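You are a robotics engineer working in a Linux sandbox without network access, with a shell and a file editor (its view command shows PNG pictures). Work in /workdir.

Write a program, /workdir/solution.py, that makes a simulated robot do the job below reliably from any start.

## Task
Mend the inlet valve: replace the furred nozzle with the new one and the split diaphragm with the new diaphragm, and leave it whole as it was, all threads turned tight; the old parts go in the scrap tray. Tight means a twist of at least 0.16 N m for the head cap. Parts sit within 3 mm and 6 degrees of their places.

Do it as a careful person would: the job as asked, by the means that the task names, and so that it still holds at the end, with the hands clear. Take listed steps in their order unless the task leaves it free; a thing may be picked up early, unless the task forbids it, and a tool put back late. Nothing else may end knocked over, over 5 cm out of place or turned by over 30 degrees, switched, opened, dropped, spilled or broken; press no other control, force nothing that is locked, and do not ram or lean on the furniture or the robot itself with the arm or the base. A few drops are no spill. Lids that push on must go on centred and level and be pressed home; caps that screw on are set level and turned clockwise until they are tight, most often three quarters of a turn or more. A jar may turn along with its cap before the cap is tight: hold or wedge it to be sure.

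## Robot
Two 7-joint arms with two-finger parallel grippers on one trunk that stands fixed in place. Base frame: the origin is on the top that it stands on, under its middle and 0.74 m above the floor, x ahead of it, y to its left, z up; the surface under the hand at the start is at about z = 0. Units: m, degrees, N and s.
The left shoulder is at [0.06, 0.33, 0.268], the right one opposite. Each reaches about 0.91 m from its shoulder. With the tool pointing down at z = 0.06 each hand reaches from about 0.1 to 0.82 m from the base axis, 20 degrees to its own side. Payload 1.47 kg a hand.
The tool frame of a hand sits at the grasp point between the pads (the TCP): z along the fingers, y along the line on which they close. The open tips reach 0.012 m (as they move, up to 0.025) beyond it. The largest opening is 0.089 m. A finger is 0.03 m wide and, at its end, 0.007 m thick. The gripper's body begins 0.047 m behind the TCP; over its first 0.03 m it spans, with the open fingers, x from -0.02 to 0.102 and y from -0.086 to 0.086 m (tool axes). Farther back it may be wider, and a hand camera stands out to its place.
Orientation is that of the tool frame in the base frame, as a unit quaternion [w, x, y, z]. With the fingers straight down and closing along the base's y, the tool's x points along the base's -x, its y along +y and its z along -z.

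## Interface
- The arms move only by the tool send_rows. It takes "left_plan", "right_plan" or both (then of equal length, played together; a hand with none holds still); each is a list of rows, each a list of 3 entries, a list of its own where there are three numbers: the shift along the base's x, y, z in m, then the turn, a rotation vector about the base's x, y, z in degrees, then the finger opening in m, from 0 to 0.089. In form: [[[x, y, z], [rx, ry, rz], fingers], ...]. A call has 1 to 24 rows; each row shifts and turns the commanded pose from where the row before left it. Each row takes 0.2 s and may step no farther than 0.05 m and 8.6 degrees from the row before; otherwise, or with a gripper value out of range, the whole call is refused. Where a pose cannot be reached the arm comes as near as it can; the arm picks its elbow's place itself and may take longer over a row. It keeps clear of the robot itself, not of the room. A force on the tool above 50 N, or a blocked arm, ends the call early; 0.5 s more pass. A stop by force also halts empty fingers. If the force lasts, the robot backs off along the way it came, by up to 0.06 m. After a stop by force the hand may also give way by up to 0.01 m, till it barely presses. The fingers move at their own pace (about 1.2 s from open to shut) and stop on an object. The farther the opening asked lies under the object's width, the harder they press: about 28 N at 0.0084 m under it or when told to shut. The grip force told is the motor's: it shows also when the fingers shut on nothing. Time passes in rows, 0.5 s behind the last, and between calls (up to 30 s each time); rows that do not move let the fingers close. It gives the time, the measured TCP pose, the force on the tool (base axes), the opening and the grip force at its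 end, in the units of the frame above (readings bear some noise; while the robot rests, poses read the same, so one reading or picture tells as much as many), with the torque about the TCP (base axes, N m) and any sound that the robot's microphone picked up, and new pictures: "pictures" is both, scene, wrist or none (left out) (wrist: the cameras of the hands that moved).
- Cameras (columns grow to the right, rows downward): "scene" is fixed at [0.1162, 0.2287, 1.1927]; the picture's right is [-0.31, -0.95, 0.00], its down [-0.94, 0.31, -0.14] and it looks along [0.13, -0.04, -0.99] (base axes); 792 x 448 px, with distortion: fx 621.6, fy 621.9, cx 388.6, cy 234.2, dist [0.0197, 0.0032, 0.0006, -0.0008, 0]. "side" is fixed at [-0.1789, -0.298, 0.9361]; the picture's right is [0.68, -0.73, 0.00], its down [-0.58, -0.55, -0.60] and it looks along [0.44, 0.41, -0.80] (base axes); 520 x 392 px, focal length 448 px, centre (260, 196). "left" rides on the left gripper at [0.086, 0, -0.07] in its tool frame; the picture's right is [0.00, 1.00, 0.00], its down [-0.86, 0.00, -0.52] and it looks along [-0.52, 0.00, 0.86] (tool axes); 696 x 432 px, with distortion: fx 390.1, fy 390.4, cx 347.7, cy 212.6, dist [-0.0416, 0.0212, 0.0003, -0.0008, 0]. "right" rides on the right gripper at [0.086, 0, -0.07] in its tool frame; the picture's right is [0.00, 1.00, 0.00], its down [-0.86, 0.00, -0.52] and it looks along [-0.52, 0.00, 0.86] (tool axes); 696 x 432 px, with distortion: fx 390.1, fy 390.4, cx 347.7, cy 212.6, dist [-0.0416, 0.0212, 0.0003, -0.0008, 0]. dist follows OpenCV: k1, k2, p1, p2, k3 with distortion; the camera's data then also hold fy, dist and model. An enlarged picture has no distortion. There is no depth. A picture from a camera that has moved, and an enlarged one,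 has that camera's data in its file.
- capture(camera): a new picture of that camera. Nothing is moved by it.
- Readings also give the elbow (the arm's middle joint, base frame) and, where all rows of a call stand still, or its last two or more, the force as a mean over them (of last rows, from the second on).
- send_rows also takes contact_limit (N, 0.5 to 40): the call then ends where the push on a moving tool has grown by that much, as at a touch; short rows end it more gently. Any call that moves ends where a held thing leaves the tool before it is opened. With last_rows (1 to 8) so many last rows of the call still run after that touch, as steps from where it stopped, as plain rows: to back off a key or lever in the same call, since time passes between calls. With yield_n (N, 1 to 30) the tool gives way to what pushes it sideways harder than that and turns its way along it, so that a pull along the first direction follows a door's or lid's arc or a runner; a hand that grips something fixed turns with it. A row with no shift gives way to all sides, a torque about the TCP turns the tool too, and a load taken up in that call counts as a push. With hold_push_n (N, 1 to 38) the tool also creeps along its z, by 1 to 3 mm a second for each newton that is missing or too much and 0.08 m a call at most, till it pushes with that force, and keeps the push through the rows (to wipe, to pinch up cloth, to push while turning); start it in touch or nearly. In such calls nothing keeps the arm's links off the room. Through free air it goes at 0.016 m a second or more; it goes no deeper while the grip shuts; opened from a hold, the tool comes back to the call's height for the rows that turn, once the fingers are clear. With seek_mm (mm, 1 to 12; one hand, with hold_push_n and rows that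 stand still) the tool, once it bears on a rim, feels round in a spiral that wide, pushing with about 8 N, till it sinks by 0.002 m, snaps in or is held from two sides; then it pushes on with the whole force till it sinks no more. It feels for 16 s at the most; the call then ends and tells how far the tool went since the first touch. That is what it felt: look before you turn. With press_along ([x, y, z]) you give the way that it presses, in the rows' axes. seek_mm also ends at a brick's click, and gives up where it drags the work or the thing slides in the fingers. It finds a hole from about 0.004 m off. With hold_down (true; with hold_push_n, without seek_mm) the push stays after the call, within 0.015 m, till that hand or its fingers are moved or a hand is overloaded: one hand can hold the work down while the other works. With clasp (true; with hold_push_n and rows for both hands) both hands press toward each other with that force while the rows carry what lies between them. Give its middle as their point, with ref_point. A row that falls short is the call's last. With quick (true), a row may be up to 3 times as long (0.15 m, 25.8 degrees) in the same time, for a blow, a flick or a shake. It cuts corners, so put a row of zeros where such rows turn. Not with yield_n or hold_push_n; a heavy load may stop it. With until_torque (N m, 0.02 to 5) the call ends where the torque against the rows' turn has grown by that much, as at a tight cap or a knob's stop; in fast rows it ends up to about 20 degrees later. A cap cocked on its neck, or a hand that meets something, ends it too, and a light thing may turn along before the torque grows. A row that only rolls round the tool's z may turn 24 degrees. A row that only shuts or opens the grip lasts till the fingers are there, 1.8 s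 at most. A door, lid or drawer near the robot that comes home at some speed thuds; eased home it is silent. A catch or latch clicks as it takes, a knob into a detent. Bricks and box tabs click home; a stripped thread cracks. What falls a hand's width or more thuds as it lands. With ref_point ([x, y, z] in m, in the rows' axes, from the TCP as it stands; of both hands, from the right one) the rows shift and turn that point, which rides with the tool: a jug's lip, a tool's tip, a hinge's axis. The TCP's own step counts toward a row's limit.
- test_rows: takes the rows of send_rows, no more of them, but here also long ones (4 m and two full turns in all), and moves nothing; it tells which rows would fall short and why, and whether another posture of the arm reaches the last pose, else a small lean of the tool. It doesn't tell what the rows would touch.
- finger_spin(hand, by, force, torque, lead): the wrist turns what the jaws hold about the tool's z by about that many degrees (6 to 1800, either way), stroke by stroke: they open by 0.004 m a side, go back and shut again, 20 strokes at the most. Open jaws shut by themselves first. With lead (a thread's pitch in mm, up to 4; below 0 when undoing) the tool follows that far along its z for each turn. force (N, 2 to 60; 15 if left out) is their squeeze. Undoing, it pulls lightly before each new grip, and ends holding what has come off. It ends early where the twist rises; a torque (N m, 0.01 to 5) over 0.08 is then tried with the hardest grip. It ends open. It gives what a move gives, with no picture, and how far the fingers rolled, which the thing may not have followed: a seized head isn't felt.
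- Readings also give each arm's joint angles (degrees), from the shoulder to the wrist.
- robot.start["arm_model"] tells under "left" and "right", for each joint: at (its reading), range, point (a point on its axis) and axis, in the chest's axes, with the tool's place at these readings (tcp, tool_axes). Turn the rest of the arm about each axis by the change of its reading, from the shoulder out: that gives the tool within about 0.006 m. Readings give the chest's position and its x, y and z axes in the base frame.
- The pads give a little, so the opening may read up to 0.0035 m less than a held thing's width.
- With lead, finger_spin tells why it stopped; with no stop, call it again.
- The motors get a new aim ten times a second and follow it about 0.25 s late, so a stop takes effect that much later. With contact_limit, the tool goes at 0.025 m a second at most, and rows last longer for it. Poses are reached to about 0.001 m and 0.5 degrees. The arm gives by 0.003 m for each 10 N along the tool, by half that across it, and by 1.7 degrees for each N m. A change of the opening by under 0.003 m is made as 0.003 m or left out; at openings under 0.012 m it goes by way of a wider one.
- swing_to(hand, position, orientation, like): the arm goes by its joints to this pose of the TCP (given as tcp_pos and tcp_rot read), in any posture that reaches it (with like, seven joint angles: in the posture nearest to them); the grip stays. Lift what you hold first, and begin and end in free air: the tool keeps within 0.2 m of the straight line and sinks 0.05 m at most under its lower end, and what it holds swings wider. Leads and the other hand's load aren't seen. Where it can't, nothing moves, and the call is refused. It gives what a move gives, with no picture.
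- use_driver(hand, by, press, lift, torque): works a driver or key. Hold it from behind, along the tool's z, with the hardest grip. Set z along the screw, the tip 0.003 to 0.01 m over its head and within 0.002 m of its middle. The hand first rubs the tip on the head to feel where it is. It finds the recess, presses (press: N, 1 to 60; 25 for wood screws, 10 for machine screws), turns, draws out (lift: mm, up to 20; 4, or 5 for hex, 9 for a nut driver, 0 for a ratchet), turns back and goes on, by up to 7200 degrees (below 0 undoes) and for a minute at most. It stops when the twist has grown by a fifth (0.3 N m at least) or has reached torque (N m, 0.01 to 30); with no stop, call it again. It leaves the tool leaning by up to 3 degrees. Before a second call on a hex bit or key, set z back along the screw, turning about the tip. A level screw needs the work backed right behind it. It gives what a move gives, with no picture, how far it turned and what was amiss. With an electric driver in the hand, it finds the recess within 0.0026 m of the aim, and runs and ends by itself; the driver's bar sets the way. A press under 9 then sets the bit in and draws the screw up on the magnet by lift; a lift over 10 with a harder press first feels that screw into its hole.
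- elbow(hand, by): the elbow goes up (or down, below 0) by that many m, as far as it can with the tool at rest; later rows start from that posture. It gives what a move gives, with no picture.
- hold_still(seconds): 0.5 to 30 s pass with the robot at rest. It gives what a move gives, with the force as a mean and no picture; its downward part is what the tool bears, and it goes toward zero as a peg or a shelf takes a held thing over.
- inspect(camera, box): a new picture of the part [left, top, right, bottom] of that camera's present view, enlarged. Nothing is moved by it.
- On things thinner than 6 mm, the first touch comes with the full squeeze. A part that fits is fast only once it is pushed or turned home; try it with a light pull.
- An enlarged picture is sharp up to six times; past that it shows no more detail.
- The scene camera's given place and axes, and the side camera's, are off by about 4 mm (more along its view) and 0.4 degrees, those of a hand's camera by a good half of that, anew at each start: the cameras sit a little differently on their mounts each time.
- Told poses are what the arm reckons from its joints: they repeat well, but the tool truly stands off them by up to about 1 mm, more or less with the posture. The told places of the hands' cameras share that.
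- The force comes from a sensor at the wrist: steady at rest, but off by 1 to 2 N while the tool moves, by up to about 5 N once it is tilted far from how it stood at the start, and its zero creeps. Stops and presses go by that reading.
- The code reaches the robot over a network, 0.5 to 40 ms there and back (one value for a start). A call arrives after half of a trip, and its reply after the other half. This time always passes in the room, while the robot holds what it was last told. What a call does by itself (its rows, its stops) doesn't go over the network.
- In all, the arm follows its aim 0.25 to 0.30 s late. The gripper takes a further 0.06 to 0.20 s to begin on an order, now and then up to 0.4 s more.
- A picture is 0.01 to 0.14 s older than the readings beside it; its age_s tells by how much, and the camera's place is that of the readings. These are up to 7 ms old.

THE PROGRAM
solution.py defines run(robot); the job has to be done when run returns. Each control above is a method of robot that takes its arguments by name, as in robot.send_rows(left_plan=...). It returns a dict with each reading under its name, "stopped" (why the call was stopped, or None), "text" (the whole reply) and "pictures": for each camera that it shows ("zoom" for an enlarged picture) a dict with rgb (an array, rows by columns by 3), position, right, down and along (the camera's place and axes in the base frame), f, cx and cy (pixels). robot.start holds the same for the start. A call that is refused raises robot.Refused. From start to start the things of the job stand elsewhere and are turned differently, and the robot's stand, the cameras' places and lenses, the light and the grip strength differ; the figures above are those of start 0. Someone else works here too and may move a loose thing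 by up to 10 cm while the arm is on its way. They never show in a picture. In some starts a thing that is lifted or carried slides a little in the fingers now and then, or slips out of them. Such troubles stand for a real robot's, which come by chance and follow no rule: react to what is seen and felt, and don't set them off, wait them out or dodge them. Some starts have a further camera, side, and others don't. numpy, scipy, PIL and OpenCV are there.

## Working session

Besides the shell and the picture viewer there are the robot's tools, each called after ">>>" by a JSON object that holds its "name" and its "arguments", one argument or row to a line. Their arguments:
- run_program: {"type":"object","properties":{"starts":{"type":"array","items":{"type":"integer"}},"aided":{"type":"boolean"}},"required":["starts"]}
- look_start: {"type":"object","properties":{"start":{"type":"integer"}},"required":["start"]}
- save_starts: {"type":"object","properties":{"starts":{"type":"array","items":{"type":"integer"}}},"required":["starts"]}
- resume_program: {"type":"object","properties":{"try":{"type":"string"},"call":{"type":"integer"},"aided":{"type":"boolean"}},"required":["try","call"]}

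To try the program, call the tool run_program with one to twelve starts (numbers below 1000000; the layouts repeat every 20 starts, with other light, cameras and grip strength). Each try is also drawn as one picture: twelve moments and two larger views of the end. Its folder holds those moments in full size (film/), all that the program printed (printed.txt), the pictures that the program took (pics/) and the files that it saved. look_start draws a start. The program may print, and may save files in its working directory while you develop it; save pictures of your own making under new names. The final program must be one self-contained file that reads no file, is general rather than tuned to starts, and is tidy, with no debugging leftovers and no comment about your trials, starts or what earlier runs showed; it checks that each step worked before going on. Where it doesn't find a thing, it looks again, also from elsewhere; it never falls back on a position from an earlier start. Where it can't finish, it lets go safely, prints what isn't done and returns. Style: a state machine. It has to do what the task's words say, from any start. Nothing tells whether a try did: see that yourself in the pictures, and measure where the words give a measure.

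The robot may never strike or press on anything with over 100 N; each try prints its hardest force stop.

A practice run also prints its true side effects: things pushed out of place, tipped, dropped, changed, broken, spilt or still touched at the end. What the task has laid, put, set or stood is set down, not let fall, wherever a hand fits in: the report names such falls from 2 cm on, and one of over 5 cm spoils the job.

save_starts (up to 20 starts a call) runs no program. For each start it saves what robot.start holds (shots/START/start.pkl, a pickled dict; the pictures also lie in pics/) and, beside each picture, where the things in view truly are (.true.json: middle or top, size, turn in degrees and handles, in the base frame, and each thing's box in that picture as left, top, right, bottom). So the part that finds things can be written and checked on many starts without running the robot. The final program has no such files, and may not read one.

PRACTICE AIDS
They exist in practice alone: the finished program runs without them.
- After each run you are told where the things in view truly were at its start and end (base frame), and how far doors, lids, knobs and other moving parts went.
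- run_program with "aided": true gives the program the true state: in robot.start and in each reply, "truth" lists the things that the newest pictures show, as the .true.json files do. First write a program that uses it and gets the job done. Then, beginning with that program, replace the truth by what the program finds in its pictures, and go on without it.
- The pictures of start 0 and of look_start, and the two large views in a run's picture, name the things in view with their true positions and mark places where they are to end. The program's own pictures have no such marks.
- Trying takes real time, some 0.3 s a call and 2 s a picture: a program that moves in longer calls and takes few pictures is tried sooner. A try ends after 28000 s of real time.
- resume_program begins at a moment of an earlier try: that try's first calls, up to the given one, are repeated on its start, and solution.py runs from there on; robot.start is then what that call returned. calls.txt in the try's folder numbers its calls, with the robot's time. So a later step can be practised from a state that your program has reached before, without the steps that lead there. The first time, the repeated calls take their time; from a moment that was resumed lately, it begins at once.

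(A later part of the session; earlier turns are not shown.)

```bash
cd /workdir; ls; ls src dev runs | head -100; wc -l src/*.py
```

```text
dev
pics
runs
shots
solution.py
src
start0
dev:
base.py
e1.py
e2.py
e3.py
e4.py
e5.py
e6.py
e7.py
e8.py
e9.py
f1.py
inj1.py
last.sh
lg.sh
lib.py
m2.py
meas.py
mk.sh
mont.py
sub.py
t1.py
t10.py
t11.py
t12.py
t13.py
t14.py
t15.py
t16.py
t17.py
t18.py
t19.py
t2.py
t20.py
t21.py
t22.py
t23.py
t24.py
t3.py
t4.py
t5.py
t6.py
t7.py
t8.py
t9.py
tail.py
v.py

runs:
002_start0
003_start0
004_start0
005_start0
006_start0
007_start0
008_start0
009_start0
010_start1
010_start12
010_start15
010_start18
010_start22
010_start3
010_start5
010_start7
011_start0
011_start1
011_start2
011_start3
011_start4
011_start5
011_start6
011_start7
011_start8
011_start9
012_start10
012_start11
012_start12
012_start13
012_start14
012_start15
012_start16
012_start17
012_start18
012_start19
013_start15
014_start15
014_start4
015_start15
015_start4
016_start24
016_start25
017_start24
017_start25
018_start20
018_start21
018_start22
018_start23
018_start26
018_start27
  277 src/p1_geometry.py
  179 src/p2_models.py
  287 src/p3_vision.py
  227 src/p4_arm.py
  188 src/p5_plan.py
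  274 src/p6_bench.py
  443 src/p7_job.py
 1875 total
```

```bash
cd /workdir; cat src/p1_geometry.py src/p2_models.py
```

```text
"""Mend the inlet valve: strip it, scrap the old nozzle and diaphragm, and build it up with the new ones.

The hand cameras are calibrated on the fingers. Every thing is found by its colour and then measured by
fitting the edges of its shape. Grips and paths are chosen for clearance. A state machine runs the steps,
checks each one and repeats it where it did not work.
"""
import copy
import itertools
from collections import Counter
from contextlib import contextmanager, suppress
from enum import Enum
from functools import cached_property, lru_cache
from typing import NamedTuple

import cv2
import numpy as np
from scipy.spatial.transform import Rotation

MM = 0.001
X, Y, Z = np.eye(3)


class Trouble(Exception):
    """A step did not work; it may be tried again."""


class Misfit(Trouble):
    """A part did not go home, which may be the fault of the part before it."""


# ---------------------------------------------------------------------------------------------- poses

def shift(x=0.0, y=0.0, z=0.0):
    pose = np.eye(4)
    pose[:3, 3] = x, y, z
    return pose


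def turn(axis, degrees=1.0):
    """A turn about the origin, by the rotation vector axis * degrees."""
    pose = np.eye(4)
    pose[:3, :3] = cv2.Rodrigues(np.radians(np.asarray(axis, float) * degrees))[0]
    return pose


def inverse(pose):
    return np.linalg.inv(pose)


def apply(pose, points):
    return np.asarray(points) @ pose[:3, :3].T + pose[:3, 3]


def raised(pose, height):
    return shift(z=height) @ pose


def backed(pose, distance):
    """A tool's pose, drawn back along its fingers."""
    return pose @ shift(z=-distance)


def unit(vectors):
    vectors = np.asarray(vectors, float)
    return vectors / np.maximum(np.linalg.norm(vectors, axis=-1, keepdims=True), 1e-12)


def length(vector):
    return float(np.linalg.norm(vector))


def heading(vector):
    return float(np.degrees(np.arctan2(vector[1], vector[0])))


def wrapped(degrees):
    return (degrees + 180.0) % 360.0 - 180.0


def angle(a, b):
    return float(np.degrees(np.arccos(np.clip(unit(a) @ unit(b), -1.0, 1.0))))


def turn_between(start, end):
    """The rotation vector, in degrees and base axes, from one pose to another."""
    return Rotation.from_matrix(end[:3, :3] @ start[:3, :3].T).as_rotvec(degrees=True)


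def aligning(a, b):
    """The shortest turn that takes direction a to direction b."""
    axis = np.cross(a, b)
    if length(axis) < 1e-9:
        axis = np.cross(a, X if abs(a[0]) < 0.9 else Y)
    return turn(unit(axis), angle(a, b))


def placed(position, rotation):
    pose = rotation.copy()
    pose[:3, 3] = position
    return pose


def stepped(pose, step, spin):
    """The pose after a shift and a turn about its own origin, both in base axes."""
    return placed(pose[:3, 3] + step, turn(spin) @ pose)


def apart(a, b):
    return length(a[:3, 3] - b[:3, 3])


def line(start, end, step, degrees=8.0):
    """Evenly spaced poses after start, up to end."""
    way, spin = end[:3, 3] - start[:3, 3], turn_between(start, end)
    count = int(max(length(way) / step, length(spin) / degrees)) + 1
    return [stepped(start, way * k / count, spin * k / count) for k in range(1, count + 1)]


# --------------------------------------------------------------------------------------------- solids

class Solid:
    """A simple solid, centred in its own frame. Its sizes are given in mm and kept in m."""

    def __init__(self, middle, half, frame, drawn):
        self.half = np.abs(half) * MM
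        self.frame = (np.eye(4) if frame is None else frame) @ shift(*(np.asarray(middle) * MM))
        self.drawn = drawn

    def hides(self, points, eye):
        """Which of the points lie behind this solid, seen from the eye."""
        ray = eye - points
        ray[np.abs(ray) < 1e-9] = 1e-9
        a, b = (-self.half - points) / ray, (self.half - points) / ray
        enter = np.maximum(np.minimum(a, b).max(1), 0.0)
        leave = np.minimum(np.maximum(a, b).min(1), 1.0)
        hidden = leave > enter
        if hidden.any():
            along = enter[hidden, None] + (leave - enter)[hidden, None] * np.linspace(0.03, 0.97, 14)
            probes = points[hidden, None] + along[..., None] * ray[hidden, None]
            hidden[hidden] = (self.distance(probes) < -0.12 * MM).any(1)
        return hidden


class Box(Solid):
    """A box between the given limits, rounded by bevel. drawn names the axes along which it shows edges."""

    def __init__(self, x, y, z, bevel=0.0, frame=None, drawn="x y z"):
        limits = np.array([x, y, z], float)
        super().__init__(limits.mean(1), (limits[:, 1] - limits[:, 0]) / 2, frame, drawn)
        self.bevel = bevel * MM

    def distance(self, points):
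        out = np.abs(points) - (self.half - self.bevel)
        return np.linalg.norm(np.maximum(out, 0.0), axis=-1) + np.minimum(out.max(-1), 0.0) - self.bevel

    def hull(self):
        signs = np.array(list(itertools.product((-1, 1), repeat=3)))
        if not self.bevel:
            return signs * self.half
        return np.vstack([signs * (self.half - self.bevel * (1 - axis)) for axis in np.eye(3)])

    def skin(self, step):
        ticks = [np.linspace(-h, h, int(np.ceil(2 * h / step)) + 1) for h in self.half]
        grid = np.stack(np.meshgrid(*ticks), -1).reshape(-1, 3)
        grid = grid[(np.abs(grid) > self.half - 1e-9).any(1)]
        core = np.clip(grid, self.bevel - self.half, self.half - self.bevel)
        return core + unit(grid - core) * self.bevel

    def edges(self, eye, step):
        """Points and tangents of the lines that may show as edges from the eye."""
        core = self.half - self.bevel
        for k, signs in itertools.product(range(3), itertools.product((-1, 1), repeat=2)):
            across = [(k + 1) % 3, (k + 2) % 3]
            facing = np.array(signs) * eye[across] > self.half[across]
            if "xyz"[k] not in self.drawn or not facing.any() or (facing.all() and self.bevel > 1.2 * MM):
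                continue
            corner, outward = np.zeros(3), np.zeros(3)
            corner[across], outward[across] = signs * core[across], signs
            normal = unit(outward if facing.all() else np.cross(np.eye(3)[k], eye - corner))
            along = np.linspace(-0.9, 0.9, int(2 * core[k] / step) + 2) * core[k]
            points = corner + normal * np.sign(normal @ outward) * self.bevel + np.outer(along, np.eye(3)[k])
            yield points, np.tile(np.eye(3)[k], (len(points), 1))


class Round(Solid):
    """A cylinder, cone or tube about z. Radius and bore are numbers, or pairs for its foot and its top."""

    def __init__(self, radius, z, bore=0.0, at=(0, 0), frame=None, drawn="foot side top"):
        self.radius, self.bore = np.broadcast_to(radius, 2) * MM, np.broadcast_to(bore, 2) * MM
        widest = np.max(radius)
        super().__init__([*at, np.mean(z)], [widest, widest, (z[1] - z[0]) / 2], frame, drawn)

    def distance(self, points):
        reach, z = np.hypot(points[..., 0], points[..., 1]), points[..., 2]
        ends = (-self.half[2], self.half[2])
        side = reach - np.interp(z, ends, self.radius)
        if self.bore.any():
            side = np.maximum(side, np.interp(z, ends, self.bore) - reach)
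        end = np.abs(z) - self.half[2]
        return np.hypot(np.maximum(side, 0.0), np.maximum(end, 0.0)) + np.minimum(np.maximum(side, end), 0.0)

    @staticmethod
    def circle(radius, z, count):
        a = np.arange(count) * 2 * np.pi / count
        return np.stack([radius * np.cos(a), radius * np.sin(a), np.full(count, z)], 1)

    def hull(self):
        return np.vstack([self.circle(r, s * self.half[2], 20) for r, s in zip(self.radius, (-1, 1))])

    def skin(self, step):
        height = self.half[2]
        levels = np.linspace(-height, height, int(np.ceil(2 * height / step)) + 1)
        rings = [(np.interp(z, (-height, height), self.radius), z) for z in levels]
        for outer, inner, z in zip(self.radius, self.bore, (-height, height)):
            rings += [(r, z) for r in np.arange(inner, outer - step / 2, step)]
        return np.vstack([self.circle(r, z, int(2 * np.pi * r / step) + 4) for r, z in rings])

    def edges(self, eye, step):
        """Points and tangents of the rims, and of the two lines where the side turns away from the eye."""
        height = self.half[2]
        for outer, inner, z, end in zip(self.radius, self.bore, (-height, height), ("foot", "top")):
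            for radius in (outer, inner):
                if end in self.drawn and radius > 0:
                    points = self.circle(radius, z, int(2 * np.pi * radius / step) + 8)
                    yield points, unit(np.cross(Z, points))
        seen = self.radius.mean() + (self.radius[1] - self.radius[0]) * eye[2] / (2 * height)
        if "side" in self.drawn and abs(seen) < np.hypot(*eye[:2]) and height > step / 2:
            for side in (-1, 1):
                a = np.arctan2(eye[1], eye[0]) + side * np.arccos(seen / np.hypot(*eye[:2]))
                foot, top = (np.array([r * np.cos(a), r * np.sin(a), z])
                             for r, z in zip(self.radius, (-height, height)))
                points = foot + np.outer(np.linspace(0.1, 0.9, int(2 * height / step) + 1), top - foot)
                yield points, np.tile(unit(top - foot), (len(points), 1))


class Shape:
    """A rigid thing made of solids. A scene is a list of (shape, pose) pairs."""

    def __init__(self, *solids):
        self.solids = solids
        self.hulls = [apply(solid.frame, solid.hull()) for solid in solids]
        self.corners = np.vstack(self.hulls)
        self.low, self.high = self.corners.min(0), self.corners.max(0)
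        self.middle, self.size = (self.low + self.high) / 2, self.high - self.low
        self._skins = {}

    def at(self, pose):
        """Its solids, moved by the pose."""
        solids = [copy.copy(solid) for solid in self.solids]
        for solid in solids:
            solid.frame = pose @ solid.frame
        return solids

    def skin(self, step):
        """Points all over the surface."""
        if step not in self._skins:
            self._skins[step] = np.vstack([apply(solid.frame, solid.skin(step)) for solid in self.solids])
        return self._skins[step]

    def edges(self, eye, step):
        points, tangents = [np.empty((0, 3))], [np.empty((0, 3))]
        for solid in self.solids:
            for line, along in solid.edges(apply(inverse(solid.frame), eye), step):
                points.append(apply(solid.frame, line))
                tangents.append(along @ solid.frame[:3, :3].T)
        return np.vstack(points), np.vstack(tangents)


def hidden(points, eye, scene):
    """Which of the points something in the scene hides from the eye."""
    result = np.zeros(len(points), bool)
    for shape, pose in scene:
        for solid in shape.solids:
            back = inverse(pose @ solid.frame)
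            result |= solid.hides(apply(back, points), apply(back, eye))
    return result



# --------------------------------------------------------------------------------------------- models
# The valve's frame lies on the table under the cap's axis, with the float towards -y.
# A loose part's frame lies at its foot, with z along its axis.

FORK = Shape(
    Box((-9.3, 9.3), (-68, -52), (79, 169)),
    Box((-9.4, -4.4), (-68, -52), (169, 184), bevel=0.8),
    Box((4.4, 9.4), (-68, -52), (169, 184), bevel=0.8),
    Box((-9, 9), (-72, -48), (163, 173), drawn=""))
BODY = Shape(
    Round(19.5, (90, 110), drawn=""),
    Round(21, (110, 122), drawn="side top"),
    Round(12.3, (122, 125.5), bore=6.3, drawn="top"))
BASE = Shape(
    Box((-45, 45), (-218, 50), (0, 6)),
    Round(21, (6, 8), drawn="top"),
    Round(19, (8, 24), drawn=""),
    Round(11, (24, 90), drawn="side"),
    Box((-5, 5), (0, 37), (50, 108), drawn=""),
    Box((-4, 4), (-52, 0), (72, 96), drawn=""),
    Round(8, (6, 105), at=(0, -155), drawn="side"),
    Box((-21, 21), (-190, -120), (105, 110)))
NOZZLE = Shape(
    Round(5.6, (0, 12.5), drawn="foot side"),
    Round(8, (12.5, 22.6)),
    Round((8, 3.5), (22.6, 27), bore=1.5, drawn="side top"))
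RING = Shape(
    Round(19.2, (0, 19), bore=13),
    Round(19.5, (19, 22), bore=16.5, drawn="side top"))
DIAPHRAGM = Shape(
    Round(16, (0, 3)),
    Round(6, (3, 13)))
CAP = Shape(
    Round(25.5, (0, 33), drawn="foot"),
    Round((25.5, 23.6), (33, 37.5), drawn="top"),
    Round(11, (37.5, 48.5)),
    Round(3.5, (48.5, 58.5), drawn="foot side"),
    Round((3.5, 2.7), (58.5, 59.2), drawn="top"))
PIN = Shape(
    Round(6.4, (0, 14)),
    Round(2.5, (14, 38.5), drawn="foot side"),
    Round((2.5, 1.2), (38.5, 42), drawn="side top"))
FLOAT = Box((-38.5, 55), (-27, 27), (0, 53), bevel=10)
FLOAT_ARM = Shape(
    FLOAT,
    Box((-153, 19.5), (-3.8, 3.8), (63, 72.8), bevel=0.5),
    Box((-95, -79), (-3.8, 3.8), (60, 74.2), bevel=0.5),
    Box((1, 15), (-3.5, 3.5), (53, 63), drawn=""))
TRAY = Shape(
    Box((-75, 75), (-55, 55), (0, 4), drawn=""),
    *(Box((-75, 75), (side * 52, side * 55), (0, 30), drawn="x") for side in (-1, 1)),
    *(Box((side * 72, side * 75), (-55, 55), (0, 30), drawn="y") for side in (-1, 1)))
BLOCK = Shape(Box((-55, 55), (-30, 30), (0, 18)))
LEAFLET = Shape(
    Box((-210, 210), (-96, 96), (0, 2), drawn="x y"),
    Box((-210, 210), (0, 2), (0, 297), frame=shift(y=-96 * MM) @ turn(X, -27)),
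    Box((-142, 142), (-20, 96), (0, 130), drawn=""))
ROBOT = Shape(
    Round(52, (0, 95)),
    Box((-110, 75), (-26, 26), (90, 112)),
    Box((-28, 15), (-20, 20), (0, 700), frame=shift(z=0.11) @ turn(Y, -12)),
    *(Round(radius, z, at=(60, side * 330)) for side in (-1, 1) for radius, z in ((65, (0, 12)), (52, (12, 330)))))
PALM = Shape(
    Box((-24, 24), (-50, 50), (-75, -47)),
    Box((-38, 38), (-48, 48), (-150, -75)),
    Box((-58, -30), (-25, 25), (-112, -73)),
    Box((68, 104), (-16, 16), (-90, -52)),
    Box((30, 86), (-6, 6), (-125, -75)),
    Round(45, (-290, -150)))


def fingertip(opening):
    """How far the fingertips reach beyond the TCP."""
    return np.interp(opening / MM, (0, 13, 20, 30, 40, 55, 70, 89),
                     (23.8, 25.0, 24.8, 24.6, 23.8, 21.7, 18.3, 11.1)) * MM


@lru_cache(maxsize=None)
def fingers(opening):
    """Both fingers in the tool's frame: pad, backing plate, rib, hinge and links."""
    gap, tip = opening / 2 / MM, fingertip(opening) / MM
    return Shape(*(Box((-half, half), (side * inner, side * outer), z, drawn=drawn)
                   for side in (-1, 1) for half, inner, outer, z, drawn in (
        (15, gap, gap + 2, (tip - 39, tip - 1), "x z"),
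        (16, gap + 2, gap + 7, (tip - 40, tip), "x z"),
        (10, gap + 7, gap + 13, (tip - 40, tip - 11), ""),
        (12, gap + 2, gap + 21, (tip - 55, tip - 35), ""),
        (10, gap + 2, 50 + 0.82 * gap, (-75, tip - 48), ""))))


class Seat(NamedTuple):
    """A part's place in the valve, in the valve's frame."""
    pose: np.ndarray
    depth: float                  # how far the part goes in
    play: float                   # how far from its place it may show
    host: Shape                   # what shows where the seat is
    mouth: tuple                  # the middle of the seat's opening
    way: np.ndarray = Z           # the direction in which the part comes out
    sight: tuple = (0.015, 0.0)   # the tool's x and y at which the mouth shows past the held part


NOZZLE_POSE, RING_POSE, DIAPHRAGM_POSE, CAP_POSE = (shift(z=z * MM) for z in (113, 122, 141, 112.4))
FLOAT_POSE = shift(0, -0.147, 0.110) @ turn(Z, -90)
PIN_POSE = shift(-0.0245, -0.06, 0.177) @ turn(Y, 90)
CAP_TURNS, CAP_LEAD = 4, 2.5 * MM

NOZZLE_SEAT = Seat(NOZZLE_POSE, 12 * MM, 2 * MM, BODY, (0, 0, 0.125))
RING_SEAT = Seat(RING_POSE, 18 * MM, 2 * MM, Shape(*BODY.solids, *NOZZLE.at(NOZZLE_POSE)), (0, 0, 0.125))
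DIAPHRAGM_SEAT = Seat(DIAPHRAGM_POSE, 3 * MM, 1.2 * MM, Shape(*RING.at(RING_POSE)), (0, 0, 0.144))
CAP_SEAT = Seat(raised(CAP_POSE, CAP_TURNS * CAP_LEAD), 32 * MM, 4.5 * MM,
                Shape(*BODY.solids, *RING.at(RING_POSE), *DIAPHRAGM.at(DIAPHRAGM_POSE)), (0, 0, 0.144))
FLOAT_SEAT = Seat(FLOAT_POSE, 14 * MM, 3 * MM, FORK, (0, -0.06, 0.18), sight=(0.06, 0.03))
PIN_SEAT = Seat(PIN_POSE, 27 * MM, 2.5 * MM,
                Shape(*FORK.solids, *FLOAT_ARM.at(FLOAT_POSE)[1:]), (0, -0.06, 0.18), way=-X)
TRAY_FLOOR = 4 * MM
STAND = Shape(*BASE.solids, *BODY.solids, *FORK.solids)
WHOLE_VALVE = Shape(*STAND.solids, *CAP.at(CAP_POSE), *FLOAT_ARM.at(FLOAT_POSE), *PIN.at(PIN_POSE))


class Thing:
    """Something on the table, and where it is believed to be.

    colour is that of its patch, which is the whole shape unless given. outline is a solid whose top is
    looked for while the thing stands upright.
    """

    def __init__(self, name, shape, colour, outline=None, patch=None):
        self.name, self.shape, self.colour, self.outline = name, shape, colour, outline
        self.patch = patch or shape
        self.pose = None
        self.measured = False     # whether the pose is good enough to work by

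    @property
    def middle(self):
        return apply(self.pose, self.shape.middle)

    @property
    def radius(self):
        return length(self.shape.size) / 2


class Part(Thing):
    """A loose part of the valve. The fingers close along its y on a width, between two heights; all in mm."""

    def __init__(self, name, shape, colour, seat, width, between, enough, avoid=None, is_round=True, lies=0, **looks):
        super().__init__(name, shape, colour, **looks)
        self.seat, self.is_round, self.avoid, self.lies = seat, is_round, avoid, lies
        self.width, self.between, self.enough = width * MM, np.array(between) * MM, enough * MM
        self.opening, self.squeeze = self.width + 13 * MM, max(self.width - 10 * MM, 3 * MM)
        self.fitted = False       # whether it is in its seat
        self.suspect = False      # whether it has to come out of its seat to be fitted anew

    def alike(self, pose):
        """All poses in which it looks the same as in this one."""
        if not self.is_round:
            return pose[None]
        axis = pose[:3, 2]
        level = unit(np.cross(Z, axis) if 1 < angle(axis, Z) < 179 else np.cross(axis, X))
        pose = pose.copy()
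        pose[:3, :2] = np.column_stack([np.cross(level, axis), level])
        return np.array([pose @ turn(Z, spin) for spin in range(0, 360, 15)])

    def resting(self, tilt):
        """Its pose on the table, with its middle over the origin, when tipped about y by that much."""
        pose = turn(Y, tilt) @ shift(*-self.shape.middle)
        return raised(pose, -apply(pose, self.shape.corners)[:, 2].min())

    def settled(self, pose, levels):
        """The pose made exact where the part seems to rest in its usual way on one of the levels, or None."""
        axis = pose[:3, 2]
        if abs(angle(axis, Z) - self.lies) > 7:
            return None
        middle = apply(pose, self.shape.middle)
        rest = shift(*middle[:2]) @ turn(Z, heading(axis if self.lies else pose[:3, 0])) @ self.resting(self.lies)
        height = middle[2] - apply(rest, self.shape.middle)[2]
        level = min(levels, key=lambda level: abs(level - height))
        return raised(rest, level) if abs(level - height) < 4 * MM else None
```

```bash
cd /workdir; cat src/p3_vision.py src/p4_arm.py
```

```text
# --------------------------------------------------------------------------------------------- vision

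# Limits of redness, blueness and lightness. The first two are log ratios to green, less those of the table.
COLOURS = {
    "table": ((-0.045, 0.045), (-0.08, 0.06), (3.5, 9.0)),
    "wood": ((0.01, 0.12), (-0.25, -0.03), (3.5, 9.0)),
    "brown": ((0.06, 0.35), (-0.2, 0.15), (2.8, 5.1)),
    "red": ((0.3, 9.0), (-0.3, 0.4), (0.0, 9.0)),
    "orange": ((0.25, 9.0), (-9.0, -0.08), (0.0, 9.0)),
    "blue": ((-9.0, -0.22), (0.28, 9.0), (0.0, 9.0)),
    "pale": ((-0.16, 0.0), (0.045, 0.3), (3.4, 9.0)),
    "white": ((-0.16, 0.0), (0.09, 0.3), (4.3, 9.0)),
    "black": ((-0.2, 0.03), (0.08, 0.4), (0.0, 4.45))}
FAINT_EDGE = 0.012


def sample(image, pixels):
    """The image's values at an array of pixels with two or three dimensions."""
    grid = np.asarray(pixels, np.float32)
    if grid.ndim == 2:
        return sample(image, grid[:, None])[:, 0]
    return cv2.remap(image, grid, None, cv2.INTER_LINEAR)


def tones(rgb):
    """Redness, blueness and lightness of each pixel."""
    level = np.log(cv2.blur(rgb.astype(np.float32), (3, 3)) + 8)
    return np.dstack([level[..., 0] - level[..., 1], level[..., 2] - level[..., 1], level.mean(2)])


def edge_map(rgb):
    """Thin edges: for each pixel its strength, 0 to 1, times the cosine and sine of twice its direction."""
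    level = cv2.GaussianBlur(np.log(rgb.astype(np.float32) + 30), (0, 0), 1.1)
    dx, dy = cv2.Sobel(level, -1, 1, 0, scale=1 / 8), cv2.Sobel(level, -1, 0, 1, scale=1 / 8)
    double = np.dstack([(dx * dx - dy * dy).mean(2), (2 * dx * dy).mean(2)])
    power = np.hypot(double[..., 0], double[..., 1])
    across = np.arctan2(double[..., 1], double[..., 0]) / 2
    step = np.dstack([np.cos(across), np.sin(across)])
    grid = np.dstack(np.meshgrid(np.arange(rgb.shape[1]), np.arange(rgb.shape[0])))
    ridge = (power >= sample(power, grid + step)) & (power > sample(power, grid - step))
    return double * (ridge / (power + FAINT_EDGE ** 2))[..., None]


def doubled(normals):
    return np.column_stack([2 * normals[:, 0] ** 2 - 1, 2 * normals[:, 0] * normals[:, 1]])


class View:
    """A picture and the pose of its camera. screen is what of the robot stands in the way, and tint is the
    redness and blueness of the table in this camera."""

    def __init__(self, picture, pose=None, screen=(), tint=(0.0, 0.0)):
        self.rgb, self.screen, self.tint = picture["rgb"], list(screen), tint
        told = np.column_stack([picture[key] for key in ("right", "down", "along", "position")])
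        self.pose = np.vstack([told, [0, 0, 0, 1]]) if pose is None else pose
        self.eye = self.pose[:3, 3]
        self.focal = np.array([picture["f"], picture.get("fy", picture["f"])], float)
        self.centre = np.array([picture["cx"], picture["cy"]], float)
        self.dist = np.array(picture.get("dist", np.zeros(5)), float)
        self.size = np.array(self.rgb.shape[1::-1])

    def project(self, points):
        local = apply(inverse(self.pose), points)
        x, y = (local[..., k] / np.maximum(local[..., 2], MM) for k in (0, 1))
        k1, k2, p1, p2, k3 = self.dist
        r2 = np.minimum(x * x + y * y, 1.5)
        scale = 1 + r2 * (k1 + r2 * (k2 + r2 * k3)) + np.clip(2 * p1 * y + 2 * p2 * x, -0.1, 0.1)
        return np.stack([x * scale + p2 * r2, y * scale + p1 * r2], -1) * self.focal + self.centre

    def on_level(self, pixels, height):
        """Where the rays through the pixels meet the level plane at that height."""
        lens = np.array([[self.focal[0], 0, self.centre[0]], [0, self.focal[1], self.centre[1]], Z])
        flat = cv2.undistortPoints(np.asarray(pixels, float).reshape(-1, 1, 2), lens, self.dist)[:, 0]
        rays = np.column_stack([flat, np.ones(len(flat))]) @ self.pose[:3, :3].T
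        return self.eye + rays * ((height - self.eye[2]) / np.minimum(rays[:, 2:], -0.02))

    def scale(self, point):
        """Pixels to the metre at a point."""
        return self.focal[0] / max((point - self.eye) @ self.pose[:3, 2], 0.03)

    def frames(self, points):
        pixels = self.project(points)
        return ((pixels > 3) & (pixels < self.size - 4)).all(-1)

    def shows(self, points, scene=()):
        seen = self.frames(points)
        seen[seen] = ~hidden(points[seen], self.eye, self.screen + list(scene))
        return seen

    @cached_property
    def edges(self):
        return edge_map(self.rgb)

    @cached_property
    def tones(self):
        return tones(self.rgb)

    @cached_property
    def unscreened(self):
        return ~self.silhouette(self.screen, grow=4)

    def coloured(self, colour):
        low, high = np.array(COLOURS[colour]).T + (*self.tint, 0.0)
        return cv2.inRange(self.tones, low, high) > 0

    def silhouette(self, scene, grow=0):
        mask = np.zeros(self.size[::-1], np.uint8)
        for shape, pose in scene:
            for hull in shape.hulls:
                points = apply(pose, hull)
                points = points[(points - self.eye) @ self.pose[:3, 2] > 5 * MM]
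                if len(points) > 2:
                    pixels = np.clip(self.project(points), -8000, 8000).round().astype(np.int32)
                    cv2.fillConvexPoly(mask, cv2.convexHull(pixels), 1)
        return (cv2.dilate(mask, np.ones((2 * grow + 1,) * 2, np.uint8)) if grow else mask) > 0

    def filling(self, shape, pose, colour, scene=()):
        """The part of the shape's visible surface that has the colour, or None where too little shows."""
        points = apply(pose, shape.skin(length(shape.size) / 25))
        points = points[self.shows(points, [(shape, pose), *scene])]
        if len(points) < 12:
            return None
        return float(sample(self.coloured(colour).astype(np.float32), self.project(points)).mean())

    def blobs(self, colour, ignored):
        """The pixels of each patch of that colour."""
        mask = self.coloured(colour) & self.unscreened & ~self.silhouette(ignored, grow=3)
        mask = cv2.morphologyEx(mask.astype(np.uint8), cv2.MORPH_OPEN, np.ones((3, 3), np.uint8))
        count, labels = cv2.connectedComponents(cv2.morphologyEx(mask, cv2.MORPH_CLOSE, np.ones((3, 3), np.uint8)))
        return [np.argwhere(labels == label)[:, ::-1] for label in range(1, count)]


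class Trace:
    """The visible edges of a shape in one view, and how they move there along six freedoms."""

    def __init__(self, view, shape, pose, scene, freedoms):
        self.view = view
        middle = apply(pose, shape.middle)
        self.window = max(1.0, 0.15 * MM * view.scale(middle))
        step = max(4 / view.scale(middle), length(shape.size) / 90)
        points, tangents = shape.edges(apply(inverse(pose), view.eye), step)
        points, tangents = apply(pose, points), tangents @ pose[:3, :3].T
        own = ~hidden(points, view.eye, [(shape, pose)])
        seen = own & view.shows(points, scene)
        self.count, self.share = int(seen.sum()), seen.sum() / max(own.sum(), 1)
        points, tangents = points[seen], tangents[seen]
        self.pixels = view.project(points)
        along = unit(view.project(points + 0.1 * MM * tangents) - self.pixels)
        self.normals = np.column_stack([-along[:, 1], along[:, 0]])
        self.double = doubled(self.normals)
        self.motion = np.stack([(view.project(apply(freedoms(0.01 * step), points)) - self.pixels) * 100
                                for step in np.eye(6)], -1)
        self.slope = np.einsum("ni,nik->nk", self.normals, self.motion)

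    def agreement(self, edges, pixels):
        """How strong an edge of the right direction lies at each of an (edge point, place) array of pixels."""
        found = sample(edges, pixels)
        along = np.einsum("nmi,ni->nm", found, self.double)
        return np.maximum(2 * along - np.hypot(found[..., 0], found[..., 1]), 0.0)

    def profile(self, reach):
        offsets = np.arange(-np.ceil(reach), np.ceil(reach) + 1)
        pixels = self.pixels[:, None] + offsets[:, None] * self.normals[:, None]
        return offsets, self.agreement(self.view.edges, pixels)


class Fit:
    """Fits a shape to the edges in some views, starting from a rough pose.

    slack is how far that pose may be off: three shifts in mm and three turns in degrees, along the axes
    of the given frame. Afterwards pose is the result, share the part of the shape's edges that could be
    seen, and support the part of those that the pictures show.
    """

    def __init__(self, shape, pose, views, slack, scene=(), frame=None):
        self.shape, self.views, self.scene = shape, views, list(scene)
        self.pose, self.slack, self.offset = pose, np.array(slack, float), np.zeros(6)
        self.axes = np.eye(3) if frame is None else frame[:3, :3]
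        self.share = self.support = 0.0
        window = self.search()
        for window in (window, window / 2, 1.0):
            self.refine(window)
        self.judge()

    def freedoms(self, step):
        middle, step = apply(self.pose, self.shape.middle), step * self.slack
        return shift(*(middle + self.axes @ step[:3] * MM)) @ turn(self.axes @ step[3:]) @ shift(*-middle)

    def traces(self):
        traces = [Trace(view, self.shape, self.pose, self.scene, self.freedoms) for view in self.views]
        return [trace for trace in traces if trace.count >= 8]

    def move(self, step):
        self.pose = self.freedoms(step) @ self.pose
        self.offset = self.offset + step

    def search(self):
        """Tries a grid of poses on blurred edges and takes the best. Gives the grid's step in pixels."""
        traces = self.traces()
        if not traces:
            return 1.0
        slope = np.vstack([trace.slope for trace in traces])
        _, travel, directions = np.linalg.svd(slope / np.sqrt(len(slope)), full_matrices=False)
        step = 1.5
        while np.prod(2 * np.round(travel / step) + 1) > 2500:
            step *= 1.15
        ticks = [np.arange(-n, n + 1) * step / max(t, step) for t, n in zip(travel, np.round(travel / step))]
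        grid = np.stack(np.meshgrid(*ticks), -1).reshape(-1, 6) @ directions
        score = np.zeros(len(grid))
        for trace in traces:
            blurred = cv2.GaussianBlur(trace.view.edges, (0, 0), step)
            pixels = trace.pixels[:, None] + np.einsum("nik,mk->nmi", trace.motion, grid)
            score += np.minimum(trace.agreement(blurred, pixels), 0.4 / step).sum(0)
        self.move(grid[np.argmax(score * np.exp(-0.06 * (grid ** 2).sum(1)))])
        return 1.5 * step

    def refine(self, widest):
        """Least squares, each edge point drawn to the edges in a window that narrows."""
        traces = self.traces()
        profiles = [trace.profile(3 * max(widest, trace.window) + 2) for trace in traces]
        step = np.zeros(6)
        for narrowing in np.geomspace(1.0, 0.5, 8):
            matrix, pull = 4 * np.eye(6), -4 * self.offset
            for trace, (offsets, strength) in zip(traces, profiles):
                window = max(widest * narrowing, trace.window)
                near = strength * np.exp(-0.5 * ((offsets - (trace.slope @ step)[:, None]) / window) ** 2)
                mass = near.sum(1) + 1e-9
                weight = mass / (mass + 0.3) * min(1.0, 120 / trace.count) / window ** 2
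                matrix += trace.slope.T @ (trace.slope * weight[:, None])
                pull += trace.slope.T @ (weight * (near @ offsets) / mass)
            step = np.linalg.solve(matrix, pull)
        self.move(step)

    def judge(self):
        traces = self.traces()
        if traces:
            found = [trace.profile(1.5 * trace.window)[1].sum(1) > 0.3 for trace in traces]
            self.support = float(np.concatenate(found).mean())
            self.share = float(max(trace.share for trace in traces))


CELL = 3 * MM
PLAN = np.dstack(np.meshgrid(np.arange(-0.05, 0.85, CELL), np.arange(-0.7, 0.75, CELL)))


def cells(points):
    """The column and row on the plan of each point."""
    return ((points[..., :2] - PLAN[0, 0]) / CELL).round().astype(np.int32)


def on_plan(view, image, height):
    """An image from a view redrawn on the table's plan, as if all that it shows lay at that height."""
    return sample(image, view.project(np.dstack([PLAN, np.full(PLAN.shape[:2], height)])))


def upright_places(outline, views, count):
    """The likeliest poses on the table for a thing with this outline, a solid whose top is looked for."""
    height = outline.frame[2, 3] + outline.half[2]
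    edges, cover = 0.0, 0.0
    for view in views:
        known = cv2.erode(on_plan(view, view.unscreened.astype(np.float32), height), np.ones((5, 5))) > 0.99
        edges = edges + edge_map(on_plan(view, view.rgb, height)) * known[..., None]
        cover = cover + known
    edges = cv2.GaussianBlur((edges / np.sqrt(np.maximum(cover, 1))[..., None]).astype(np.float32), (0, 0), 1.2)
    points, tangents = Shape(outline).edges(outline.frame[:3, 3] + Z, CELL)
    top = (points[:, 2] > height - 0.5 * MM) & (np.abs(tangents[:, 2]) < 0.5)
    points, tangents = points[top] - outline.frame[:3, 3], tangents[top]
    reach = int(length(outline.half) / CELL) + 2
    yaws = [0.0] if isinstance(outline, Round) else np.arange(0, 180, np.degrees(2.5 / reach))
    best, best_yaw = np.zeros(PLAN.shape[:2], np.float32), np.zeros(PLAN.shape[:2])
    for yaw in yaws:
        spin = turn(Z, yaw)
        columns, rows = (apply(spin, points)[:, :2] / CELL + reach).round().astype(int).T
        kernel = np.zeros((2 * reach + 1, 2 * reach + 1, 2), np.float32)
        kernel[rows, columns] = -doubled(apply(spin, tangents))
        score = sum(cv2.filter2D(edges[..., k], -1, kernel[..., k], borderType=cv2.BORDER_CONSTANT) for k in (0, 1))
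        best_yaw[score > best] = yaw
        best = np.maximum(best, score)
    places = []
    for _ in range(count):
        cell = np.unravel_index(np.argmax(best), best.shape)
        best[np.linalg.norm(PLAN - PLAN[cell], axis=2) < 0.02] = 0
        places += [shift(*PLAN[cell]) @ turn(Z, best_yaw[cell] + flip) @ shift(*-outline.frame[:2, 3])
                   for flip in ((0,) if len(yaws) == 1 else (0, 180))]
    return places


# ----------------------------------------------------------------------------------------------- arms

WIDE_OPEN, LOOKING = 0.089, 0.06


class Arm:
    """The kinematics of one arm, with the elbow up.

    Its polar coordinates are the azimuth, radius and height of the TCP about the shoulder, the spin of the
    tool, which is 0 with the camera outwards, and two numbers for the tool's lean.
    """

    def __init__(self, start, side, tool):
        model = start["arm_model"][side]
        chest = np.array(start["chest axes"]).T
        self.points = np.array(model["point"]) @ chest.T + start["chest position"]
        self.axes = unit(np.array(model["axis"]) @ chest.T)
        self.at, self.limits, self.tool = np.array(model["at"]), np.array(model["range"]), tool
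        self.base, self.hand_length = self.points[0, :2], -apply(inverse(tool), self.points[5])[2]
        self.inward = -np.sign(self.base[1])

    def polar(self, poses):
        offset, x, z = poses[..., :2, 3] - self.base, poses[..., :3, 0], poses[..., :3, 2]
        levelled = x[..., :2] + z[..., :2] * x[..., 2:] / np.maximum(1 - z[..., 2:], 1e-6)
        azimuth, spin, towards = (np.degrees(np.arctan2(v[..., 1], v[..., 0])) for v in (offset, levelled, z))
        lean, towards = np.degrees(np.arccos(np.clip(-z[..., 2], -1, 1))), np.radians(towards - azimuth)
        return np.stack([azimuth, np.linalg.norm(offset, axis=-1), poses[..., 2, 3], wrapped(spin - azimuth),
                         lean * np.sin(towards), -lean * np.cos(towards)], -1)

    def pose(self, azimuth, radius, height, spin=0.0, *lean):
        return (shift(*self.base, height) @ turn(Z, azimuth) @ shift(radius) @ turn([*(lean or (0, 0)), 0])
                @ turn(Z, spin) @ turn(X, 180))

    def sweep(self, start, end, step):
        """Poses after start, up to end, along a line in polar coordinates."""
        a, b = self.polar(start), self.polar(end)
        count = 1
        while True:
            poses = [self.pose(*(a + (b - a) * k / count)) for k in range(count + 1)]
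            excess = max(max(apart(p, q) / step, length(turn_between(p, q)) / 8) for p, q in zip(poses, poses[1:]))
            if excess <= 1 and np.abs(b - a).max() < 30 * count:
                return poses[1:]
            count = max(int(count * excess), count) + 1

    def awkwardness(self, poses, spun=True):
        """A first guess at how badly each of the poses suits the arm, with or without regard to their spin."""
        azimuth, radius, _, spin, *lean = self.polar(poses).T
        lean, spin = np.hypot(*lean), np.abs(spin) * spun
        stretch = np.linalg.norm(poses[..., :3, 3] - self.hand_length * poses[..., :3, 2] - self.points[0], axis=-1).T
        cost = ((lean / 40) ** 2 + spin / 900 + np.maximum(spin - 115, 0) / 40
                + np.maximum(azimuth * self.inward - 60, 0) / 20
                + 15 * np.maximum(0.3 - stretch, 0) + 6 * np.maximum(stretch - 0.52, 0))
        return np.where((lean > 66) | (spin > 152) | (radius < 0.13) | (stretch < 0.26) | (stretch > 0.7), np.inf, cost)

    def chain(self, joints):
        """The tool's pose, and a point and the axis of each joint."""
        pose, points, axes = np.eye(4), [], []
        for point, axis, change in zip(self.points, self.axes, joints - self.at):
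            points.append(apply(pose, point))
            axes.append(pose[:3, :3] @ axis)
            pose = pose @ shift(*point) @ turn(axis, change) @ shift(*-point)
        return pose @ self.tool, np.array(points), np.array(axes)

    def solve(self, pose):
        """Joint angles well within their limits that give the pose, or None."""
        azimuth, _, _, spin, _, _ = self.polar(pose)
        joints = np.array([azimuth * self.inward, 0, 0, 90, 0, 90, -spin * self.inward])
        for _ in range(40):
            tool, points, axes = self.chain(joints)
            error = np.concatenate([pose[:3, 3] - tool[:3, 3], 0.3 * np.radians(turn_between(tool, pose))])
            if length(error) < 0.5 * MM:
                within = (joints > self.limits[:, 0] + 9) & (joints < self.limits[:, 1] - 9)
                return joints if within.all() else None
            slope = np.hstack([np.cross(axes, tool[:3, 3] - points), 0.3 * axes]).T
            slope[:, 2] = 0
            step = np.degrees(slope.T @ np.linalg.solve(slope @ slope.T + 1e-4 * np.eye(6), error))
            joints = joints + step * min(1.0, 25 / np.abs(step).max())
        return None

    def wrist(self, joints):
        """Points along the middle of the forearm's outer half and of the wrist."""
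        points = self.chain(joints)[1]
        return np.vstack([np.linspace(points[3], points[5], 9)[4:], (points[5] + points[6]) / 2])


class Hand:
    """One arm's gripper, force sensor and camera. aim is the commanded pose, and pose the measured one."""

    def __init__(self, robot, side):
        self.robot, self.side = robot, side
        self.note(robot.start)
        self.arm = Arm(robot.start, side, self.pose)
        self.aim, self.opening = self.pose, WIDE_OPEN
        self.lens = robot.start["pictures"][side]
        self.mount = inverse(self.pose) @ View(self.lens).pose
        self.tint = (0.0, 0.0)
        self.load = self.hold = None      # the part in the fingers, and its pose in the tool's frame
        self.home = self.arm.pose(-55 * self.arm.inward, 0.42, 0.42)

    @property
    def idle(self):
        return apart(self.aim, self.home) < 0.01

    def note(self, reply):
        w, x, y, z = reply[self.side + "_tcp_rot"]
        self.pose = shift(*reply[self.side + "_tcp_pos"])
        self.pose[:3, :3] = Rotation.from_quat([x, y, z, w]).as_matrix()
        self.width = reply[self.side + "_grip_width"]
        self.force, self.torque = np.array(reply[self.side + "_ft_force"]), np.array(reply[self.side + "_torque"])
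        self.settled = False

    def settle(self):
        if not self.settled:
            self.note(self.robot.hold_still(seconds=0.5))
            self.settled = True

    def rows(self, path):
        """Rows through the poses, and the aim that they leave after the robot's rounding."""
        rows, aim = [], self.aim
        for pose in path:
            step, spin = np.round(pose[:3, 3] - aim[:3, 3], 4), np.round(turn_between(aim, pose), 1)
            rows.append([step.tolist(), spin.tolist(), round(float(self.opening), 4)])
            aim = stepped(aim, step, spin)
        return {self.side + "_plan": rows}, aim

    def can_follow(self, path, onward):
        picks = np.linspace(len(path) - 1, 0, min(len(path), 20)).round().astype(int)[::-1]
        reply = self.robot.test_rows(**self.rows([*(path[k] for k in picks), *onward])[0])
        return not any("would fall short" in key for key in reply)

    def follow(self, path, **limits):
        """Goes through the poses, one a row. Tells whether something stopped it."""
        for first in range(0, len(path), 24):
            plan, self.aim = self.rows(path[first:first + 24])
            reply = self.robot.send_rows(**plan, **limits)
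            self.note(reply)
            if reply["stopped"]:
                self.aim = self.pose
            self.check_load()
            if reply["stopped"]:
                return True
        return False

    def go(self, path, **limits):
        """Follows a path through free air."""
        if self.follow(path, **limits):
            raise Trouble(f"the {self.side} hand met something on its way")
        for _ in range(3):
            if apart(self.pose, path[-1]) < 1.5 * MM and length(turn_between(self.pose, path[-1])) < 1.0:
                return
            if self.settled:
                self.aim = self.pose
                self.follow(line(self.aim, path[-1], 0.01), contact_limit=10)
            self.settle()
        if apart(self.pose, path[-1]) > 4 * MM or length(turn_between(self.pose, path[-1])) > 2.5:
            self.aim = self.pose
            raise Trouble(f"the {self.side} hand fell short of its goal")

    def go_straight(self, goal, step=0.02, **limits):
        self.go(line(self.aim, goal, step), **limits)

    def feel(self, goal, force, step=MM):
        """Creeps towards the goal. Tells whether it touched something on the way."""
        return self.follow(line(self.aim, goal, step), contact_limit=force)

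    def seek(self, direction):
        """Presses in a direction and feels round until the held part sinks into its seat."""
        plan, _ = self.rows([self.aim])
        self.note(self.robot.send_rows(**plan, hold_push_n=8, seek_mm=4, press_along=np.round(direction, 3).tolist()))
        self.aim = self.pose
        self.check_load()

    def swing_home(self):
        """Takes the home pose by the joints, so that the posture is known too."""
        x, y, z, w = Rotation.from_matrix(self.home[:3, :3]).as_quat().tolist()
        self.note(self.robot.swing_to(hand=self.side, position=self.home[:3, 3].tolist(), orientation=[w, x, y, z],
                                      like=self.arm.solve(self.home).tolist()))
        self.aim = self.home if apart(self.pose, self.home) < 3 * MM else self.pose

    def grip(self, opening):
        self.opening = opening
        self.follow([self.aim])

    def open(self, opening):
        self.load = self.hold = None
        self.grip(opening)

    def close_on(self, part):
        self.grip(part.squeeze)
        if abs(self.width - part.width + 0.5 * MM) > 3.2 * MM:
            self.open(part.opening)
            part.measured = part.fitted
            raise Trouble(f"the fingers did not close on the {part.name}")

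    def check_load(self):
        if self.load and self.width < self.load.width - 4.5 * MM:
            part, part.pose, part.measured = self.load, self.pose @ self.hold, False
            self.load = self.hold = None
            raise Trouble(f"the {part.name} slipped out of the fingers")

    def look(self, point=None, radius=None, past_load=True):
        """A view from the hand's camera, enlarged round the point if one is given."""
        self.settle()
        camera, screen = self.pose @ self.mount, [(fingers(round(self.width, 4)), self.pose)]
        if self.load and past_load:
            screen.append((self.load.shape, self.pose @ self.hold))
        if point is not None:
            whole = View(self.lens, camera)
            half = np.clip(radius * whole.scale(point), 42, None) * whole.size / whole.size[1]
            if half[1] < 0.4 * whole.size[1]:
                middle = np.clip(whole.project(point), half, whole.size - half - 1)
                box = np.concatenate([middle - half, middle + half]).round().astype(int).tolist()
                return View(self.robot.inspect(camera=self.side, box=box)["pictures"]["zoom"], camera, screen, self.tint)
        return View(self.robot.capture(camera=self.side)["pictures"][self.side], camera, screen, self.tint)

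    def calibrate(self, views):
        """Corrects the camera's mount by where the fingers show, and learns the table's tint."""
        seen = [View({**self.lens, "rgb": view.rgb}, self.mount) for view in views]
        fit = Fit(fingers(round(self.width, 4)), np.eye(4), seen, (10, 10, 10, 0.3, 0.3, 0.3))
        if fit.support < 0.55:
            raise Trouble(f"the {self.side} camera does not show its fingers")
        correction = inverse(self.mount) @ inverse(fit.pose) @ self.mount
        self.mount = self.mount @ correction
        self.tint = np.median(np.vstack([view.tones[view.unscreened] for view in views]), 0)[:2]
        return [View({**self.lens, "rgb": view.rgb}, view.pose @ correction, view.screen, self.tint) for view in views]
```

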